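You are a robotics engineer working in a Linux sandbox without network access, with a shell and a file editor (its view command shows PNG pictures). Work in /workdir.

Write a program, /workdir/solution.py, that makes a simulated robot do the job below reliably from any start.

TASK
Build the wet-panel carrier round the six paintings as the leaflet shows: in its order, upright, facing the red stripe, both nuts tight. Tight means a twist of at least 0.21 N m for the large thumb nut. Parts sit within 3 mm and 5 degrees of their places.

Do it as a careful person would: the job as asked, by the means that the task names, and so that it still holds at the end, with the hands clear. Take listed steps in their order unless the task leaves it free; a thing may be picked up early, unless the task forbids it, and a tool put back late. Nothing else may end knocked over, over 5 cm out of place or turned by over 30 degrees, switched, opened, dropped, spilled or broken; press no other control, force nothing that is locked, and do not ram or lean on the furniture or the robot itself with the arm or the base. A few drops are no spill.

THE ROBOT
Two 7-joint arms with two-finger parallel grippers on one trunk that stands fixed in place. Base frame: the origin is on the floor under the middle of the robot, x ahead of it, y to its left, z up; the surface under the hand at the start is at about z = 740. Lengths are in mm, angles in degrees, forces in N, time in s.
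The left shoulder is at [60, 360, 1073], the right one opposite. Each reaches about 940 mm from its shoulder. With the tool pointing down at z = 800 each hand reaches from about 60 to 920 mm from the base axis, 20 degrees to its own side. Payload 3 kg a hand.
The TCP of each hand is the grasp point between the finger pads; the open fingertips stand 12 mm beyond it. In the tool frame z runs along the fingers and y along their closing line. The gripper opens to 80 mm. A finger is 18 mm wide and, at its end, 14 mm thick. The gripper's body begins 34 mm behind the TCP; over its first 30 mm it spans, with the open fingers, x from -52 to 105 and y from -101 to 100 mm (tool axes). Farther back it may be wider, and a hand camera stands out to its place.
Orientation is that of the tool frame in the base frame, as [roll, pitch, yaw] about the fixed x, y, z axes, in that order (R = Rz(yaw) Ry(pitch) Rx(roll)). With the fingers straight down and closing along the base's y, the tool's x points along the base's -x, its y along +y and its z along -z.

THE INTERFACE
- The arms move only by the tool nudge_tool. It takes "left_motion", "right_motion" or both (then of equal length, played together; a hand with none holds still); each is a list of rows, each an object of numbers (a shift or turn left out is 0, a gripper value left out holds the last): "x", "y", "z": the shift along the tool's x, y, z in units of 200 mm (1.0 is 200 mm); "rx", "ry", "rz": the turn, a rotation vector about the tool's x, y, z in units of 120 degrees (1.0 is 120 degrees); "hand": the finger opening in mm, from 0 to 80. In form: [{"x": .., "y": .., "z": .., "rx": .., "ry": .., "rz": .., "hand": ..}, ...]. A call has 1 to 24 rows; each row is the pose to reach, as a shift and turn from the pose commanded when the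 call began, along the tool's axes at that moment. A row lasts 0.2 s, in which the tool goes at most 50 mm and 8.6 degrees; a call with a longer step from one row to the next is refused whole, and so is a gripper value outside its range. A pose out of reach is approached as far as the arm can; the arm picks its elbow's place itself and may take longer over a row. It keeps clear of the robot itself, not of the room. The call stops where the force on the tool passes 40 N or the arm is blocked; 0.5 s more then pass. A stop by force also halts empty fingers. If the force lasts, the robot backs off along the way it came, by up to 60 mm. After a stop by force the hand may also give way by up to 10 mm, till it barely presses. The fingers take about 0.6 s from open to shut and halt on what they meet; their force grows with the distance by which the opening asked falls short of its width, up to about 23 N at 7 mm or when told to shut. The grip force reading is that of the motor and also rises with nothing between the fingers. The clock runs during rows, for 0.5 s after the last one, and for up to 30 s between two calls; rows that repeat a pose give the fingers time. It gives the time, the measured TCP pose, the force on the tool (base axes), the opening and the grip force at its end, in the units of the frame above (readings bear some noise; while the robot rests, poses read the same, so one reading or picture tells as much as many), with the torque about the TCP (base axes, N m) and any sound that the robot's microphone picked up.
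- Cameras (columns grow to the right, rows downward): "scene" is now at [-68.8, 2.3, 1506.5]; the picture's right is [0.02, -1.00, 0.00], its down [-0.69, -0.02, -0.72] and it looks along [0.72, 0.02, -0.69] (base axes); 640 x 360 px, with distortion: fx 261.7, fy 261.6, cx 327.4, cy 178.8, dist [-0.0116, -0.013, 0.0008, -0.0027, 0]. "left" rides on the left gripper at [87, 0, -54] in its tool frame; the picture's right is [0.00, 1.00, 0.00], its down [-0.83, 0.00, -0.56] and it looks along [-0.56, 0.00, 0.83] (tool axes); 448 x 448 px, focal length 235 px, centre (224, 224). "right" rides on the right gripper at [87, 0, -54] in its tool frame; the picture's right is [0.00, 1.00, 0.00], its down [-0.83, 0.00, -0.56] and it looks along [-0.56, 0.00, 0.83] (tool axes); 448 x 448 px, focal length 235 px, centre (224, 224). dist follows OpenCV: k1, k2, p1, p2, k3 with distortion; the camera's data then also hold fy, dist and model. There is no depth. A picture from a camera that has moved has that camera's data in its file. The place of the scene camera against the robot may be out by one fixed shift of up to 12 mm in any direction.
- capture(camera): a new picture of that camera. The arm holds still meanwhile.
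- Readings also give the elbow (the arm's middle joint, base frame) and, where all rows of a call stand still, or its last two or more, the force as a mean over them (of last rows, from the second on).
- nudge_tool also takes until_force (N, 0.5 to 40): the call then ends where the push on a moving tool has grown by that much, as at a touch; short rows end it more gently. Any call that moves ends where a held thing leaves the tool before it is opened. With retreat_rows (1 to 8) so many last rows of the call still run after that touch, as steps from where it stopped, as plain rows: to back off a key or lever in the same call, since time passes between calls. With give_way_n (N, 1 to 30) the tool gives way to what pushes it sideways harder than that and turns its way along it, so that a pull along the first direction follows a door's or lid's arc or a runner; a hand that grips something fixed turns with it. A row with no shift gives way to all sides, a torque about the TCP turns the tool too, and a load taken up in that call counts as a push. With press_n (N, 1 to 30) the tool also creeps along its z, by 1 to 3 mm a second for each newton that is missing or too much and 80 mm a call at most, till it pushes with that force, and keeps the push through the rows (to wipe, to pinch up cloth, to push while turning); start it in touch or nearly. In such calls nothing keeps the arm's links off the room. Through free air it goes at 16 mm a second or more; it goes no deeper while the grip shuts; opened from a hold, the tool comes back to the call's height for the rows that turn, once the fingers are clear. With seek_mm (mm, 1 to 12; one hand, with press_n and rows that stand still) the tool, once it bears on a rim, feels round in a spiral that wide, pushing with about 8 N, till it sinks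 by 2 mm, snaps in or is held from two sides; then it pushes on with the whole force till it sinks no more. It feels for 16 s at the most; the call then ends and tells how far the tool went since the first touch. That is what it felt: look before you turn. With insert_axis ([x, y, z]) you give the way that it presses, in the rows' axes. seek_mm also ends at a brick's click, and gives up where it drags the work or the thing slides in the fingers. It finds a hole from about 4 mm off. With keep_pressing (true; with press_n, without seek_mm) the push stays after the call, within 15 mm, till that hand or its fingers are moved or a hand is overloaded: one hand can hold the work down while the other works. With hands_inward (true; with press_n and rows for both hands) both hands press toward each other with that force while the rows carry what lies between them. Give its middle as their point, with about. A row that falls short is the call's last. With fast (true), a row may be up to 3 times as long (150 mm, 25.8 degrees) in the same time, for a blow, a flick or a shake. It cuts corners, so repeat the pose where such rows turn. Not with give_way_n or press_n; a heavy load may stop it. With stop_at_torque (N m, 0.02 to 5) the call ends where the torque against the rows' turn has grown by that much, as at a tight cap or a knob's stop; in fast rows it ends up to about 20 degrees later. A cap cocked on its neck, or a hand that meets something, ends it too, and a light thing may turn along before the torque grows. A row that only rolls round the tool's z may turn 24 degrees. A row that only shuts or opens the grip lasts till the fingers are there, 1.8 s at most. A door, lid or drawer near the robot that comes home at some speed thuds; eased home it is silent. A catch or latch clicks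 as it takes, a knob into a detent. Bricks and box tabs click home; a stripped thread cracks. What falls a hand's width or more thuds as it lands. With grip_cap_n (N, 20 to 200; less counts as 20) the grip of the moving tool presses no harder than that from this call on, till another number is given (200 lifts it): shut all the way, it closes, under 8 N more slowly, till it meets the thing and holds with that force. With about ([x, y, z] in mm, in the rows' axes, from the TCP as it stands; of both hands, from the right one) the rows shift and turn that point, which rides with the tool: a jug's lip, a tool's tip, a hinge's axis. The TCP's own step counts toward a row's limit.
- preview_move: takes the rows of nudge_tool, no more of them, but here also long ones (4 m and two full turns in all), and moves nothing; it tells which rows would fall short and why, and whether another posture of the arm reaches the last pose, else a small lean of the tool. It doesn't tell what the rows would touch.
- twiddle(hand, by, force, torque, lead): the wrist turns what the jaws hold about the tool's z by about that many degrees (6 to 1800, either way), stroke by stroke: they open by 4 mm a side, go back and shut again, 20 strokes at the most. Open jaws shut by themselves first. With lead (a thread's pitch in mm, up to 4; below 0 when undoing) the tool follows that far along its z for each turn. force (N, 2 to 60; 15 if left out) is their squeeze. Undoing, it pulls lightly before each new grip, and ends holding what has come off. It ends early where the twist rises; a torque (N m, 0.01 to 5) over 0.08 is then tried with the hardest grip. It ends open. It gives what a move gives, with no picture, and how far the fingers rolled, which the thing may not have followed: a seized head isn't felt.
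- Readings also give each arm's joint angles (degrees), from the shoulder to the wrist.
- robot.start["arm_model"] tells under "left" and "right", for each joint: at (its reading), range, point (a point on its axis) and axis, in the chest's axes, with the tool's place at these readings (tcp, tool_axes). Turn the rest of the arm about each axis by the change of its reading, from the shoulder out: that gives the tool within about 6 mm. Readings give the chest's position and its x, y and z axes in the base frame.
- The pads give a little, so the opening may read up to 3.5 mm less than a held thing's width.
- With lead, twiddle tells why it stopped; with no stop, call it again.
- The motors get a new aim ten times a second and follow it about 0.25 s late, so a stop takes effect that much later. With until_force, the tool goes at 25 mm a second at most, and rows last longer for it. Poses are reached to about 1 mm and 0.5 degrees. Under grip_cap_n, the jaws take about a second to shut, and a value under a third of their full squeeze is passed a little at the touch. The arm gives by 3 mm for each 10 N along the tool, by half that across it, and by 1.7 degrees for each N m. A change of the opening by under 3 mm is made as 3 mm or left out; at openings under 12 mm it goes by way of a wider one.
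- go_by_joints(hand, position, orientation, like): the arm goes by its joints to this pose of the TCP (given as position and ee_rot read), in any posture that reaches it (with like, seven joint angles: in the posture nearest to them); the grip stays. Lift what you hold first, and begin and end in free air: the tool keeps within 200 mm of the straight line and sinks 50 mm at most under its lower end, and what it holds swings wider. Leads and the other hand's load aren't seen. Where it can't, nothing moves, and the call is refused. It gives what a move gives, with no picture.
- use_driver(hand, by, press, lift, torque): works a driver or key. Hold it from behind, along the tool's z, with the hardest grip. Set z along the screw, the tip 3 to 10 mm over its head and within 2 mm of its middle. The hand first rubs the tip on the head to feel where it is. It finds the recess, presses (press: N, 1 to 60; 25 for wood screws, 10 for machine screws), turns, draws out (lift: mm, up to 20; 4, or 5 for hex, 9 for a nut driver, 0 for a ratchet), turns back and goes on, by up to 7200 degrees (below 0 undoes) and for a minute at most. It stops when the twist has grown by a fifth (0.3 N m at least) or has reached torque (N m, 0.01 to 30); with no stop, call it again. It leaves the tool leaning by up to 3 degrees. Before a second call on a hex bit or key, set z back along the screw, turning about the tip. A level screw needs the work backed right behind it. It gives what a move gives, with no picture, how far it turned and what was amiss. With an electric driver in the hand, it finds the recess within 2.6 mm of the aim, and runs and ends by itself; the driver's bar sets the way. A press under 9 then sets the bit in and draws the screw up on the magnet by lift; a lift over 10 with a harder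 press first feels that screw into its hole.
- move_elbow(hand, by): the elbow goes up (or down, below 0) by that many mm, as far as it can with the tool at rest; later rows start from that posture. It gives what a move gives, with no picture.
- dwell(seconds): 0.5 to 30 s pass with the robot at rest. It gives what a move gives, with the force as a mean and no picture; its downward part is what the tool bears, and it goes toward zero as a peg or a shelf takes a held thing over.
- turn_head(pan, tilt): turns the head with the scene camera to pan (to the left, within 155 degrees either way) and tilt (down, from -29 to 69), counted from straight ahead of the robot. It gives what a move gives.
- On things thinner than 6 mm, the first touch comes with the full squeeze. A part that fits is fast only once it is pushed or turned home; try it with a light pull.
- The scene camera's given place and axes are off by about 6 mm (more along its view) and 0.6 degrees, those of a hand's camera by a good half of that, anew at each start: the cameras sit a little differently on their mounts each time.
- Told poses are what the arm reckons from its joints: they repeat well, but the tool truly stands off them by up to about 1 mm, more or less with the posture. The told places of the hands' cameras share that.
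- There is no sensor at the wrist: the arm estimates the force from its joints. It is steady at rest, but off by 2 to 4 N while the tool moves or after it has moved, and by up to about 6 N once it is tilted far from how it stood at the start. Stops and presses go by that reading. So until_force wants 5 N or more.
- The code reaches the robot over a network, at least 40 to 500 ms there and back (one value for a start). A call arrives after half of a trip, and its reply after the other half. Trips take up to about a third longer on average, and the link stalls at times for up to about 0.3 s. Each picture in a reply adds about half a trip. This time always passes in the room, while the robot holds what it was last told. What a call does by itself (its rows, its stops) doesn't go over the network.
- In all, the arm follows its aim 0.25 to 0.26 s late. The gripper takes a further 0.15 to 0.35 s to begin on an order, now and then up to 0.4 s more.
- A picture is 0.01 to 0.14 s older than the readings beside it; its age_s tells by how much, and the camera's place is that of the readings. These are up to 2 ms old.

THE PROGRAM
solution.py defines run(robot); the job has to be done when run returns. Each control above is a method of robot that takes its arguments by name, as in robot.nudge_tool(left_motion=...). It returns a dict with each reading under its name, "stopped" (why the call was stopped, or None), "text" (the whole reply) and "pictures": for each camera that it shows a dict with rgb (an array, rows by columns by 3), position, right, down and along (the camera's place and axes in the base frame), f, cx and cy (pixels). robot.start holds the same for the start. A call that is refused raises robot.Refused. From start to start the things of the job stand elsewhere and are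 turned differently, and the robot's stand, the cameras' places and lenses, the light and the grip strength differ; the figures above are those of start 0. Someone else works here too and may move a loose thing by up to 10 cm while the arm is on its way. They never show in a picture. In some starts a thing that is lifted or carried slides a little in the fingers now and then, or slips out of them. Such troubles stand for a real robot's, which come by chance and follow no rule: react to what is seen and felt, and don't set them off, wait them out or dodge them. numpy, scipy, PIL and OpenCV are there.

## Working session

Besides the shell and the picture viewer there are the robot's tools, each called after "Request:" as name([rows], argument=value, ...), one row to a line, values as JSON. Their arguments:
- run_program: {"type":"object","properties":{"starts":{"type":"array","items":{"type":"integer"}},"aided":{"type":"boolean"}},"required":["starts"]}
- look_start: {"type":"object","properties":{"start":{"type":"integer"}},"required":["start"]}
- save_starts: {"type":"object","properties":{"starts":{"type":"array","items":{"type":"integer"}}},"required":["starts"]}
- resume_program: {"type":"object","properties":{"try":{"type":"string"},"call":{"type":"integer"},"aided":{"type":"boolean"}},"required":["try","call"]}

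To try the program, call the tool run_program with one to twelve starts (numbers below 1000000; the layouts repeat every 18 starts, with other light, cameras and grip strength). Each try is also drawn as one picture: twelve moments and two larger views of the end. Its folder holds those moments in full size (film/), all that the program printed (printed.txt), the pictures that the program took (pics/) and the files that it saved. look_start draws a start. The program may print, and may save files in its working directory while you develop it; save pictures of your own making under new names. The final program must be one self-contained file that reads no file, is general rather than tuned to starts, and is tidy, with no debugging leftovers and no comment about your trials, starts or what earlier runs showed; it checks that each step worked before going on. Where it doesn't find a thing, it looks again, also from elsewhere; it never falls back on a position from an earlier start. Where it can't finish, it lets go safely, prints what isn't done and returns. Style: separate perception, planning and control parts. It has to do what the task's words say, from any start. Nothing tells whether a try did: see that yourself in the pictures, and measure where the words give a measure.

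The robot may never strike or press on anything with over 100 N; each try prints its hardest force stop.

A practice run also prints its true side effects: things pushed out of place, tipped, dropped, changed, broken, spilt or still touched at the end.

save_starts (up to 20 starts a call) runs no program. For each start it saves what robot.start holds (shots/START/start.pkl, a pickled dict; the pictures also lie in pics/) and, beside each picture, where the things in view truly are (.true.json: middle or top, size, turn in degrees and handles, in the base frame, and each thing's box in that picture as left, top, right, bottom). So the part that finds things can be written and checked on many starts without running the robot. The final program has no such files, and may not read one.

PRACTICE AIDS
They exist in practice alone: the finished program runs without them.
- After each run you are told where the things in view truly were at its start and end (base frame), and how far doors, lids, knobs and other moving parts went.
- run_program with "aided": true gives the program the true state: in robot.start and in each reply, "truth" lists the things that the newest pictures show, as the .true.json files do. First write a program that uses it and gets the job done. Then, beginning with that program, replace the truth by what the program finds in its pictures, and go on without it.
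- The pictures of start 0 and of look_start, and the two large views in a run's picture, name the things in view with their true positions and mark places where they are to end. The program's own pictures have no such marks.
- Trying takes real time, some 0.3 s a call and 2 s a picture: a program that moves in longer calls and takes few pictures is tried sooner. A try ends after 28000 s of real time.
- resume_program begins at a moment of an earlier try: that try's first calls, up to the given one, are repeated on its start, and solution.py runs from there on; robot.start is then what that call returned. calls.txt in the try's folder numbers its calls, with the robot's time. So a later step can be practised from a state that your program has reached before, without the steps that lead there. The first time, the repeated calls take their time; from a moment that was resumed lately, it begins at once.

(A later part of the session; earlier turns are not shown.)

View /workdir/tmp/m1.png

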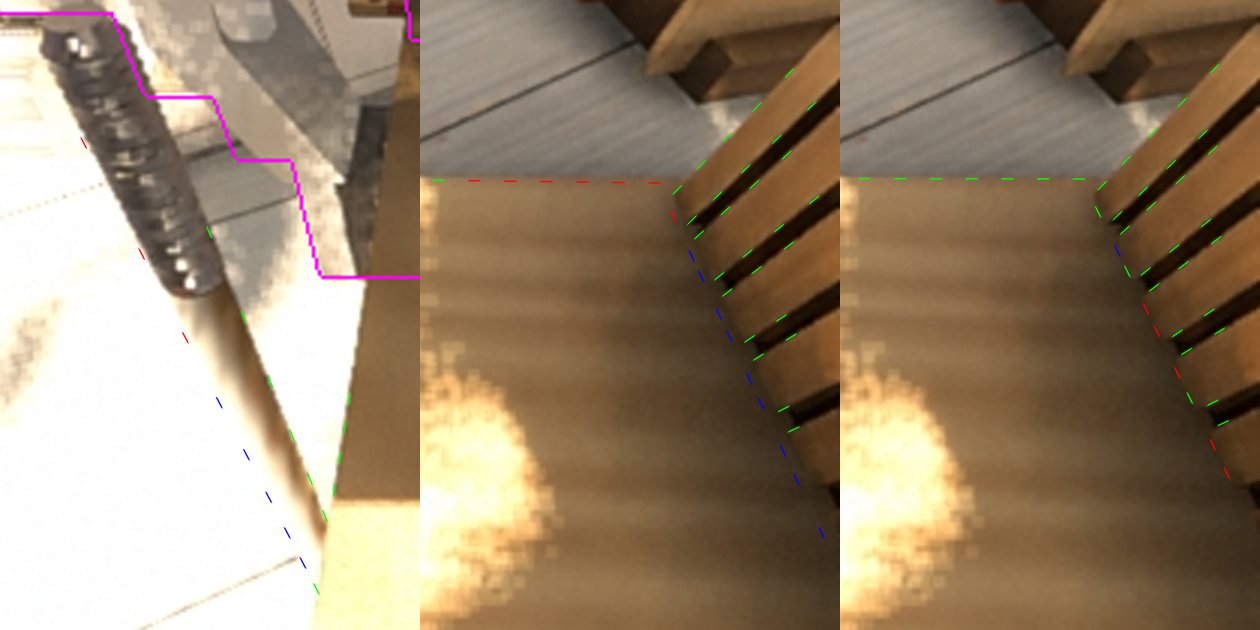

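```bash
cd /workdir; ls; wc -l src/*.py; ls runs | tail -20
```

```text
__pycache__
dev
pics
runs
shots
solution.py
src
start0
tmp
   355 src/a_model.py
   280 src/b_vision.py
   553 src/c_finding.py
   247 src/d_geometry.py
   613 src/e_planning.py
   165 src/f_control.py
   233 src/g_bench.py
   559 src/h_job.py
  3005 total
072_start235
072_start236
072_start237
072_start238
072_start239
072_start240
072_start241
072_start242
073_start227
073_start232
073_start236
073_start237
073_start239
073_start243
073_start244
073_start245
073_start246
073_start247
073_start248
073_start249
```

```bash
cd /workdir; cat src/h_job.py
```

```text
# =====================================================================================
# The job
# =====================================================================================

class Job:
    """Works through the leaflet. After trouble it puts back what it holds and tries again, if need be after a new look round."""

    ATTEMPTS, TRIES_OF_A_STEP = 25, 6

    def __init__(self, robot):
        self.arms = Arms(robot)
        self.bench = Bench(self.arms)
        self.homes, self.tight, self.prepared, self.failed_pinches = {}, set(), False, []
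        self.origin = self.gripped = None

    @property
    def parts(self):
        return self.bench.parts

    def run(self):
        for hand in HANDS:
            self.arms.move(hand, raised(self.arms.tools[hand], max(1080 - self.arms.tools[hand][2, 3], 0)), PARK[hand])
        failures, failed_looks, unsure = Counter(), 0, True
        for _ in range(self.ATTEMPTS):
            try:
                if unsure:
                    failed_looks += 1
                    self.bench.survey()
                    failed_looks = 0
                self.recover()
                self.prepare()
                self.assemble()
                self.fasten()
                break
            except (Trouble, self.arms.robot.Refused) as trouble:
                print("Trouble:", trouble)
                note("trouble", trouble)  #dbg
                self.withdraw()
                step = sum(part.base.kind == "floor" for part in self.parts)
                failures[step] += 1
                unsure = isinstance(trouble, Missing) or self.bench.lost or failed_looks > 0 or failures[step] % 2 == 0
                if failed_looks > 1 or failures[step] == self.TRIES_OF_A_STEP:
                    break
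        for hand in HANDS:
            self.bench.park(hand)

    def undone(self):
        if not self.parts:
            return ["all steps"]
        return [left[0].name for left, _ in open_steps(self.parts)] + ["tightening the nuts"] * (len(self.tight) < 2)

    # ---- taking and letting go

    def reach(self, hand, pose, gap=None):
        self.bench.park(other(hand))
        self.arms.travel(self.bench.room(hand), pose, gap)

    def close_on(self, hand, part, grip, kind):
        """Comes over a part, looks, and shuts the fingers on it. grip is the tool's pose in the part's frame."""
        arms, handling = self.arms, HANDLING[kind]
        if tilt_of(part.world()) > ASKEW:
            raise Missing(f"the {part.name} lies askew")
        self.reach(hand, backed(part.world() @ grip), handling.opening)
        self.bench.check_loose(self.bench.sight(hand, part))
        goal = upright(part.world()) @ grip
        if self.bench.room(hand, part).spare(goal, handling.opening) < 0:
            raise Trouble(f"there is no room to take the {part.name}")
        for pose, force in ((goal @ frame(z=-25), 14.0), (goal, 9.0)):
            if arms.feel(hand, pose, force) and np.linalg.norm(arms.tools[hand][:3, 3] - pose[:3, 3]) > 2:
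                raise Missing(f"the fingers met something at the {part.name}")
        arms.grip(hand, 0)
        if not self.holds(hand, handling.width):
            raise Missing(f"the fingers missed the {part.name}")
        if kind in LONG:
            self.bench.check_along(hand, part)
        part.pose = upright(part.pose)

    def holds(self, hand, width):
        return max(width - 4, 1.2) < self.arms.gaps[hand] < width + 3

    def check_hold(self, hand, part):
        if not self.holds(hand, HANDLING[part.kind].width):
            raise Trouble(f"the {part.name} has slipped out")

    def take(self, choice):
        hand, part, arms = choice.hand, choice.part, self.arms
        self.close_on(hand, part, choice.grip.pose, part.kind)
        self.origin = (part.parent, part.pose)
        self.hold(hand, part, choice.grip.pose)
        stuck = arms.feel(hand, raised(arms.aims[hand], HANDLING[part.kind].lift), 14.0)
        self.refit(hand, part)
        if stuck:
            raise Trouble(f"the {part.name} doesn't come free")
        slide = to_twist(part.pose @ choice.grip.pose)
        if part.kind in SMALL and (slide[2] > 4 or abs(slide[4]) > 7):
            raise Trouble(f"the {part.name} has slid toward the fingertips")

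    def hold(self, hand, part, grip):
        part.parent, part.pose = hand, inverse(grip)
        self.gripped = part.pose

    def refit(self, hand, part, base=None, slides=None):
        """Looks at the held part and, if given, at what lies under it. Returns the views."""
        self.check_hold(hand, part)
        views = self.bench.fit_held(hand, part, self.gripped, slides)
        self.gripped = part.pose
        if base is self.bench.floor:
            self.bench.check_floor(views)
        if base is not None:
            self.bench.fit_over(views, part, base)
        return views

    def let_go(self, hand, part, parent, pose):
        """Opens the fingers on a part that now belongs at a pose on its parent, and draws the hand out."""
        arms = self.arms
        arms.grip(hand, HANDLING[part.kind].release)
        part.parent, part.pose = parent, pose
        if parent is self.bench.floor:
            arms.move(hand, raised(arms.aims[hand], max(TABLE + 175 - arms.aims[hand][2, 3], 40)), step=15.0)
        else:
            self.back_off(hand)

    def back_off(self, hand):
        start = self.arms.aims[hand]
        self.arms.move(hand, start @ frame(z=-25), backed(start), step=15.0)

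    def over(self, part, base, pose, height, aside=(0, 0)):
        """The tool's pose that holds a part at a height over a pose on a base, or on the table if the base is None."""
        return (base.world() if base else np.eye(4)) @ frame(*aside, height) @ pose @ inverse(part.pose)

    def height_over(self, part, base, pose):
        return (self.arms.tools[part.parent] - self.over(part, base, pose, 0))[2, 3]

    def lower_onto(self, hand, part, base, pose, height, tolerance):
        """Lowers a part from a height to a pose on a base, with a fresh look and a slightly different aim at each try."""
        arms, foot = self.arms, (0, 0, part.shape.bounds[0][2])
        for *aside, turn in ((0, 0, 0), (0, 0, 0), (0.7, 0.7, 0), (-0.7, -0.7, 0), (0.7, -0.7, 0), (-0.7, 0.7, 0), (0, 0, 0.8), (0, 0, -0.8)):
            arms.move(hand, self.over(part, base, pose, height + 3), step=10.0)
            self.refit(hand, part, base)
            if base is self.bench.floor and self.bench.room(hand, part).spare(self.over(part, base, pose, 0)) < 0:
                raise Trouble(f"the {part.name} has turned too far in the fingers")
            arms.settle(hand, self.over(part, base, pose @ frame(yaw=turn), height, aside), apply(part.pose, foot), tolerance, 5)
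            arms.press_down(hand, self.height_over(part, base, pose) + 0.5, 7.0, 2.0)
            self.refit(hand, part, base)
            left = part.world(arms.tools)[2, 3] - (base.world() @ pose if base else pose)[2, 3]
            note("lowered", part, left, tilt_of(part.world(arms.tools)))  #dbg
            if left < 2.5 and tilt_of(part.world(arms.tools)) < 2.5:
                return
            arms.move(hand, raised(arms.aims[hand], height + 6 - left), step=5.0)
        raise Trouble(f"the {part.name} doesn't go in")

    def set_down(self, hand, part, base, pose):
        """Puts the held part on the table, or back in its holder."""
        height = HANDLING[part.kind].lift - 3
        self.reach(hand, self.over(part, base, pose, height + 15))
        self.refit(hand, part, base)
        self.lower_onto(hand, part, base, pose, height, 0.4 if base else 2.0)
        self.let_go(hand, part, base, pose)

    def withdraw(self):
        """After trouble: frees the hands, puts back what they hold and lifts them clear."""
        arms = self.arms
        for hand in HANDS:
            for part in [part for part in self.parts if part.parent == hand]:
                if self.holds(hand, HANDLING[part.kind].width) and tilt_of(self.origin[1]) < 3:
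                    try:
                        self.lift_clear(hand)
                        self.set_down(hand, part, *self.origin)
                    except (Trouble, arms.robot.Refused) as trouble:
                        print("Trouble:", trouble)
                if part.held:
                    if arms.gaps[hand] > 1.2:
                        arms.feel(hand, raised(arms.aims[hand], TABLE - arms.aims[hand][2, 3]), 8.0)
                    self.bench.lost[part] = part.world(arms.tools)
                    part.parent, part.pose = self.origin
            arms.grip(hand, min(arms.gaps[hand] + 10, 80))
            if tilt_of(arms.aims[hand] @ DOWN) > 25:
                arms.feel(hand, arms.aims[hand] @ frame(z=-45), 20.0, 8.0)
            self.lift_clear(hand, 1000 * bool(self.bench.lost))

    def lift_clear(self, hand, least=0):
        """Raises a hand straight up till it and its load are clear of everything, and to a least height."""
        room, start = self.bench.room(hand), self.arms.aims[hand]
        height = next((height for height in range(0, 200, 10) if room.spare(raised(start, height)) > 15), 200)
        if height or start[2, 3] < least:
            self.arms.feel(hand, raised(start, max(height, least - start[2, 3])), 20.0, 8.0)

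    # ---- setting up what has fallen

    def recover(self):
        bench = self.bench
        for part in [part for part in self.parts if astray(self.parts, part) or part in bench.unchecked and not part.parent]:
            rescue = SlabRescue if part.kind in SLABS else Rescue
            for _ in range(14):
                bench.inspect(part)
                if not astray(self.parts, part):
                    break
                plan = rescue(self.parts, part, bench.area, bench.front, self.arms.linkages, self.failed_pinches).plan()
                note("rescue", part, plan, self)  #dbg
                if isinstance(plan, Carry):
                    self.carry(part, plan)
                elif isinstance(plan, Push):
                    self.slide(part, plan)
                elif isinstance(plan, Chore):
                    self.put_aside(*plan)
                else:
                    raise Trouble(f"the {part.name} lies where it can't be had")
            else:
                raise Trouble(f"the {part.name} can't be set upright")

    def slide(self, part, push):
        """Slides a lying slab along with the fingertips on its face."""
        arms, hand, start = self.arms, push.hand, push.poses[0]
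        top = apply(part.pose, box_corners(np.array(part.shape.bounds)))[:, 2].max()
        self.reach(hand, raised(start, top + 32 - start[2, 3]), push.gap)
        arms.feel(hand, raised(start, -3), 6.0, 2.0)
        for before, pose in zip([start] + push.poses, push.poses):
            if not arms.follow(hand, [raised(pose, arms.aims[hand][2, 3] - pose[2, 3])], step=5.0, turn=3.0, press_n=9.0):
                break
            part.pose = pose @ inverse(before) @ part.pose
        arms.follow(hand, [raised(arms.aims[hand], 50)], step=15.0)

    def carry(self, part, plan):
        """Takes a part that lies about and sets it down on the table."""
        arms, hand, tool = self.arms, plan.hand, part.pose @ plan.grip
        self.failed_pinches.append(tool)
        self.reach(hand, tool @ frame(z=-50), plan.width + PINCH_PLAY)
        if arms.feel(hand, tool, 9.0, 3.0) and np.linalg.norm(arms.tools[hand][:3, 3] - tool[:3, 3]) > 3:
            raise Missing(f"the fingers met something at the {part.name}")
        arms.grip(hand, 0)
        if not self.holds(hand, plan.width):
            raise Missing(f"the fingers missed the {part.name}")
        self.failed_pinches.pop()
        self.origin = None, plan.spot
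        self.hold(hand, part, plan.grip)
        self.lift_clear(hand)
        self.reach(hand, raised(plan.spot, 70) @ plan.grip)
        if not self.holds(hand, plan.width):
            raise Trouble(f"the {part.name} has slipped out")
        arms.press_down(hand, 73, 6.0, 3.0)
        arms.grip(hand, plan.width + PINCH_PLAY)
        part.parent, part.pose = self.origin
        arms.move(hand, arms.aims[hand] @ frame(z=-50), step=10.0)

    # ---- bringing things within reach

    def prepare(self):
        for rack in of_kind(self.parts, "rack"):
            self.homes.setdefault(rack, rack.pose)
        for _ in range(4):
            if self.prepared and feasible(self.parts) or next(open_steps(self.parts), None) is None:
                return
            chores = preparation(self.parts, self.bench.area)
            note("plan", chores)  #dbg
            if chores is None:
                raise Trouble("no way is found to bring all parts within reach")
            for part, goal in chores:
                {"floor": self.drag_floor, "rack": self.drag_rack}.get(part.kind, self.put_aside)(part, goal)
            self.prepared = True

    def put_aside(self, part, spot):
        choice = choose(self.parts, part, [spot, spot @ frame(yaw=180)])
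        if choice.hand is None:
            raise Trouble(f"the {part.name} can't be put aside")
        self.take(choice)
        self.set_down(choice.hand, part, None, choice.seat)
        self.bench.sight(choice.hand, part)

    def drag_floor(self, floor, site):
        """Draws the floor to its site by its rods, stroke by stroke."""
        arms = self.arms
        for _ in range(12):
            stroke = next_stroke(self.parts, floor.pose, site)
            if stroke is None or site_miss(floor.pose, site).max() < 7:
                return
            hand = stroke.hand
            self.close_on(hand, floor, stroke.grip, "floor")
            start = arms.aims[hand]
            arms.follow(hand, [raised(start, 1.5), frame(*stroke.shift) @ raised(start, 1.5)], step=5.0, until_force=20.0)
            moved = (arms.tools[hand][:3, 3] - start[:3, 3]) * [1, 1, 0]
            floor.pose = drawn(floor.pose, stroke.side, moved)[-1]
            arms.move(hand, frame(*moved) @ start)
            arms.grip(hand, HANDLING["floor"].release)
            self.back_off(hand)
            self.bench.sight(hand, floor, 10.0, 5.0)

    def drag_rack(self, rack, goal):
        """Draws a rack along its length by one of its paintings."""
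        arms = self.arms
        shift = rack.pose[:3, 1] * ((goal[:3, 3] - rack.pose[:3, 3]) @ rack.pose[:3, 1])
        choice = min((choose(self.parts, part, [frame(*shift) @ part.world()], moved=rack)
                      for part in of_kind(self.parts, "painting") if part.parent is rack), key=lambda choice: choice.cost)
        if choice.hand is None:
            raise Trouble("a rack can't be drawn nearer")
        hand = choice.hand
        self.close_on(hand, choice.part, choice.grip.pose, "painting")
        start = arms.aims[hand]
        arms.follow(hand, [frame(*shift) @ start], step=4.0, until_force=20.0)
        rack.pose = frame(*(arms.tools[hand][:3, 3] - start[:3, 3]) * [1, 1, 0]) @ rack.pose
        arms.grip(hand, HANDLING["painting"].opening)
        self.back_off(hand)
        self.bench.sight(hand, choice.part, 9.0, 5.0)

    def return_rack(self, rack):
        """Pushes a rack back to where it stood, by its last painting."""
        home, left = self.homes[rack], [part for part in self.parts if part.parent is rack]
        if len(left) == 1 and abs((home[:3, 3] - rack.pose[:3, 3]) @ rack.pose[:3, 1]) > 15:
            way_back = Solids(footprints(self.parts, rack, [home]))
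            if way_back.gap_to(Solids.of_parts([part for part in self.parts if not part.rides_on(rack)])) > 5:
                self.drag_rack(rack, home)

    # ---- the leaflet's steps

    def assemble(self):
        seating = {"wall": self.seat_wall, "guard": self.seat_panel, "painting": self.seat_panel,
                   "bar": self.seat_on_rods, "handle": self.seat_on_rods, "nut": self.start_nut}
        while True:
            left, places = next(open_steps(self.parts), ([], []))
            if not left:
                return
            if left[0].kind == "painting" and left[0].parent in self.homes:
                self.return_rack(left[0].parent)
            choice = next_choice(self.parts, left, places)
            note("choice", choice, self)  #dbg
            if choice.hand is None:
                raise Trouble(f"the {choice.part.name} is out of reach")
            (self.take_guard if choice.part.kind == "guard" else self.take)(choice)
            seating[choice.part.kind](choice.hand, choice.part, choice.seat)

    def confirm(self, hand, part, seat):
        """Checks that a part that was let go sits on its seat. If that doesn't show, it is pressed home and felt."""
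        arms, floor = self.arms, self.bench.floor
        miss = self.bench.seat_miss(hand, part, seat)
        note("confirm", part, miss, self)  #dbg
        if miss < 2.2:
            return
        top = HANDLE_HEIGHT - 2 if part.kind == "handle" else part.shape.bounds[1][2]
        aside = 30 * np.sign(apply(inverse(floor.pose @ seat), arms.tools[hand][:3, 3])[1]) * (part.kind == "wall")
        goal = frame(*apply(floor.pose @ seat, (0, aside, top)) - arms.aims[hand][:3, 3]) @ arms.aims[hand]
        goal = raised(goal, goal[2, 3] - Solids([(goal, finger_boxes(0))]).lowest())
        above = raised(goal, max(arms.aims[hand][2, 3] - goal[2, 3], 45))
        arms.move(hand, above, gap=0)
        arms.press_down(hand, above[2, 3] - goal[2, 3] + 1, 9.0, 3.0)
        proud = arms.tools[hand][2, 3] - goal[2, 3]
        note("pressed", part, proud)  #dbg
        arms.move(hand, above, step=15.0)
        if proud > 2.5:
            self.bench.lost[part] = part.world()
            raise Trouble(f"the {part.name} isn't down on its seat")

    def seat_wall(self, hand, wall, seat):
        floor = self.bench.floor
        self.reach(hand, self.over(wall, floor, seat, 40))
        self.refit(hand, wall, floor)
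        self.lower_onto(hand, wall, floor, seat, TENON + 2, 0.5)
        self.let_go(hand, wall, floor, seat)
        self.confirm(hand, wall, seat)

    def take_guard(self, choice):
        """In its rack a guard can be had only by a corner. It is stood on the table and taken again by its middle."""
        arms, hand, guard, middle = self.arms, choice.hand, choice.part, middle_grip(choice.grip)
        if choice.grip is middle:
            return self.take(choice)
        spot = perch(self.parts, self.bench.area, choice)
        note("perch", spot[:2, 3], yaw_of(spot))  #dbg
        if spot is None:
            raise Trouble("there is no room to stand the guard")
        self.take(choice)
        self.reach(hand, raised(spot, 25) @ choice.grip.pose)
        self.bench.check_loose(self.refit(hand, guard))
        arms.press_down(hand, 26, 6.0, 2.0)
        self.check_hold(hand, guard)
        arms.grip(hand, 13)
        guard.parent, guard.pose = self.origin = None, spot
        arms.move(hand, spot @ middle.pose, step=12.0, turn=4.0)
        arms.grip(hand, 0)
        self.hold(hand, guard, middle.pose)
        arms.move(hand, raised(arms.aims[hand], 15), step=10.0)
        self.refit(hand, guard, slides=REGRIPPED)

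    def seat_panel(self, hand, panel, seat):
        floor = self.bench.floor
        self.reach(hand, self.over(panel, floor, seat, WALL_HEIGHT + 35, (0, -9 * np.sign(seat[1, 3]))))
        for attempt in range(5):
            self.refit(hand, panel, floor, SLIDES[panel.kind] + [SHIFTED] * (attempt % 2))
            self.level(hand, panel, seat)
            if self.dip(hand, panel, seat):
                self.slide_down(hand, panel, seat)
                self.let_go(hand, panel, floor, seat)
                return self.confirm(hand, panel, seat)
            self.arms.move(hand, raised(self.arms.aims[hand], 45), step=6.0)
        raise Trouble(f"the {panel.name} doesn't enter its grooves")

    def level(self, hand, panel, seat):
        """Rests a panel on the walls' tops beside its grooves. That sets it level and tells how low it hangs in the fingers."""
        arms = self.arms
        rest = self.bench.mouth(seat) @ frame(y=-9 * np.sign(seat[1, 3] * seat[0, 0]))
        arms.move(hand, raised(rest, 30) @ inverse(panel.pose), step=10.0)
        arms.press_down(hand, 42, 6.0, 2.0)
        pose = panel.world(arms.tools)
        note("level", panel, pose[2, 3] - rest[2, 3], self)  #dbg
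        self.gripped = panel.pose = inverse(arms.tools[hand]) @ raised(pose, rest[2, 3] - pose[2, 3])
        arms.move(hand, raised(arms.aims[hand], 7), step=7.0)

    def dip(self, hand, panel, seat):
        """Dips a panel into its grooves, the corner under the camera first. True if it went in."""
        arms, bench = self.arms, self.bench
        near = np.sign(apply(inverse(panel.pose), CAMERA_MOUNT[:3, 3])[0])

        def goal(height, shift=0.0, tilt=0.0):
            corner = frame(near * (75 + shift), 0, height, pitch=near * tilt)
            return bench.mouth(seat) @ corner @ frame(-near * 75) @ inverse(panel.pose)

        arms.move(hand, goal(6, -2.3, 3.5), step=12.0)
        self.refit(hand, panel, bench.floor, [STILL])
        corner = apply(panel.pose, (near * 75, 0, 0))
        arms.settle(hand, goal(2.5, -2.3, 3.5), corner, 0.35, 5)
        depth = 20 if panel.kind == "guard" else 9
        free = not arms.feel(hand, raised(arms.aims[hand], -8), 7.0, 1.5)
        free = free and arms.follow(hand, [goal(-5.5, 1.2, 3.5), goal(-5.5, 1.2), goal(-depth)], step=1.5, turn=0.7, until_force=7.0)
        self.refit(hand, panel, bench.floor)
        pushed = apply(panel.pose, (near * 75, 0, 0)) - corner
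        note("dipped", panel, free, pushed)  #dbg
        return free and abs(pushed[0]) < 1.4 and abs(pushed[2]) < 3.5

    def slide_down(self, hand, panel, seat):
        """Lowers a panel in its grooves as far as the fingers fit."""
        arms, room = self.arms, self.bench.room(hand, panel)
        top = self.bench.mouth(seat) @ inverse(panel.pose)
        depth = next((depth for depth in range(int(WALL_HEIGHT), 50, -1)
                      if room.spare(raised(top, -depth), HANDLING[panel.kind].release) > 2.5), 50)
        for _ in range(3):
            if not arms.feel(hand, raised(top, -depth), 8.0):
                break
        note("slid", panel, depth, self.height_over(panel, self.bench.floor, seat))  #dbg
        if arms.tools[hand][2, 3] > top[2, 3] - depth + 5:
            raise Trouble(f"the {panel.name} sticks in its grooves")

    def seat_on_rods(self, hand, part, seat):
        floor, above = self.bench.floor, ROD_TOP - seat[2, 3]
        beside = [self.over(part, floor, seat, above + 20, (0, aside)) for aside in (45, -45)]
        self.reach(hand, max(beside, key=lambda pose: reach_left(hand, pose)))
        self.refit(hand, part, floor)
        self.lower_onto(hand, part, floor, seat, above + (2.5 if part.kind == "handle" else 1.0), 0.4)
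        self.let_go(hand, part, floor, seat)
        self.confirm(hand, part, seat)

    def start_nut(self, hand, nut, seat):
        """Sets a nut on its rod, down to where the thread takes it."""
        arms, floor = self.arms, self.bench.floor
        start = raised(seat, THREAD_START - NUT_SEAT)
        above = ROD_TOP - THREAD_START
        self.reach(hand, self.over(nut, floor, start, above + 25))
        for attempt in range(4):
            arms.move(hand, self.over(nut, floor, start, above + 14), step=10.0)
            self.refit(hand, nut, floor)
            arms.settle(hand, self.over(nut, floor, start, above + 2.5), apply(nut.pose, (0, 0, 0)), 0.35, 5)
            arms.press_down(hand, self.height_over(nut, floor, start) + 0.5, 6.0, 1.5)
            left = self.height_over(nut, floor, start)
            drop = left - above + 0.5
            if attempt % 2 == 0 and 1.2 < abs(drop) < 5:
                self.bench.fit_touch(hand, nut, drop)
                self.gripped = nut.pose
            elif left > 3:
                arms.seek(hand)
            note("nut", attempt, left, self.height_over(nut, floor, start))  #dbg
            if self.height_over(nut, floor, start) < 3:
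                self.refit(hand, nut, floor)
                miss = inverse(floor.pose @ start) @ nut.world(arms.tools)
                note("nutmiss", miss[:3, 3], tilt_of(miss))  #dbg
                if np.linalg.norm(miss[:2, 3]) > 3.5 or tilt_of(miss) > 7:
                    raise Trouble("a nut has gone down beside its rod")
                return self.let_go(hand, nut, floor, start)
            arms.move(hand, raised(arms.aims[hand], 8), step=5.0)
        raise Trouble("a nut doesn't go on its rod")

    def fasten(self):
        """Runs both nuts down before either is tightened, so that the bar comes down level."""
        nuts = of_kind(self.parts, "nut")
        for nut in nuts + nuts[:1]:
            self.run_down(nut, NUT_SEAT + (2.2 if nut is nuts[0] and nut.pose[2, 3] > NUT_SEAT + 4 else 1.2))
        for nut in nuts + nuts[:1]:
            self.tighten(nut)

    def come_to(self, nut, height):
        """Brings the open hand round a nut, with its TCP at a height over the nut's foot.

        Returns the hand, and its pose as a function of a turn about the rod.
        """
        arms, bench = self.arms, self.bench
        side = np.sign(nut.pose[0, 3])
        _, hand, yaw = turning_choice(self.parts, side)
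        if np.linalg.norm((arms.tools[hand] - nut.world())[:2, 3]) > 10:
            self.reach(hand, bench.floor.pose @ tool_pose(side * ROD_X, 0, NUT_SEAT + 60, yaw), 40)
        arms.move(hand, bench.floor.pose @ tool_pose(side * ROD_X, 0, NUT_SEAT + 45, yaw), step=15.0, gap=40)
        bench.fit_nut(hand, nut)

        def pose(turn):
            return bench.floor.pose @ tool_pose(side * ROD_X, 0, nut.pose[2, 3] + height, yaw + turn)

        arms.move(hand, pose(0), step=10.0)
        return hand, pose

    def shut_on(self, hand, nut):
        """Shuts the fingers where a nut should stand on its rod. If they don't meet it, it counts as lost."""
        self.arms.grip(hand, 0)
        if not self.holds(hand, HANDLING["nut"].width):
            self.bench.lost[nut] = nut.world()
            raise Missing("a nut isn't on its rod")

    def run_down(self, nut, height):
        for _ in range(6):
            before = nut.pose[2, 3]
            if before < height + 0.3:
                return
            hand, _ = self.come_to(nut, 20)
            self.shut_on(hand, nut)
            self.arms.grip(hand, 40)
            stopped = self.arms.twiddle(hand, float(np.clip((nut.pose[2, 3] - height) * 360, 90, 900)))
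            self.arms.move(hand, raised(self.arms.aims[hand], 22), step=15.0)
            self.bench.fit_nut(hand, nut)
            if nut.pose[2, 3] < NUT_SEAT + 2.5 and (stopped or before - nut.pose[2, 3] < 0.3):
                return
        raise Trouble("a nut doesn't run down")

    def tighten(self, nut):
        """Turns a nut with the hardest grip till it stands and the pads ride over its knurls, which makes the opening waver."""
        arms, slips = self.arms, 0
        hand, pose = self.come_to(nut, 15)
        for stroke in range(16):
            if stroke % 4 == 3:
                hand, pose = self.come_to(nut, 15)
            arms.move(hand, pose(SWING), turn=8.0)
            self.shut_on(hand, nut)
            gaps = [arms.gaps[hand]]
            for turn in (24, 15, 4, -5, -17, -25, -36, -SWING):
                arms.follow(hand, [pose(turn)], turn=4.0)
                gaps.append(arms.gaps[hand])
            note("stroke", gaps, arms.reply[hand + "_moment"], nut, self)  #dbg
            arms.grip(hand, 38)
            changes = np.diff(gaps)
            slips += min(changes[changes > 0].sum(), -changes[changes < 0].sum()) > 0.35
            if slips >= (2 if nut in self.tight else 3):
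                arms.move(hand, pose(0), raised(pose(0), 45), turn=8.0)
                self.tight.add(nut)
                return
        raise Trouble("a nut doesn't get tight")


def run(robot):
    job = Job(robot)
    try:
        job.run()
    except (Trouble, robot.Refused) as trouble:
        print("Trouble:", trouble)
    undone = job.undone()
    print("Not done: " + ", ".join(undone) if undone else "The carrier is built and both nuts are tight.")
```

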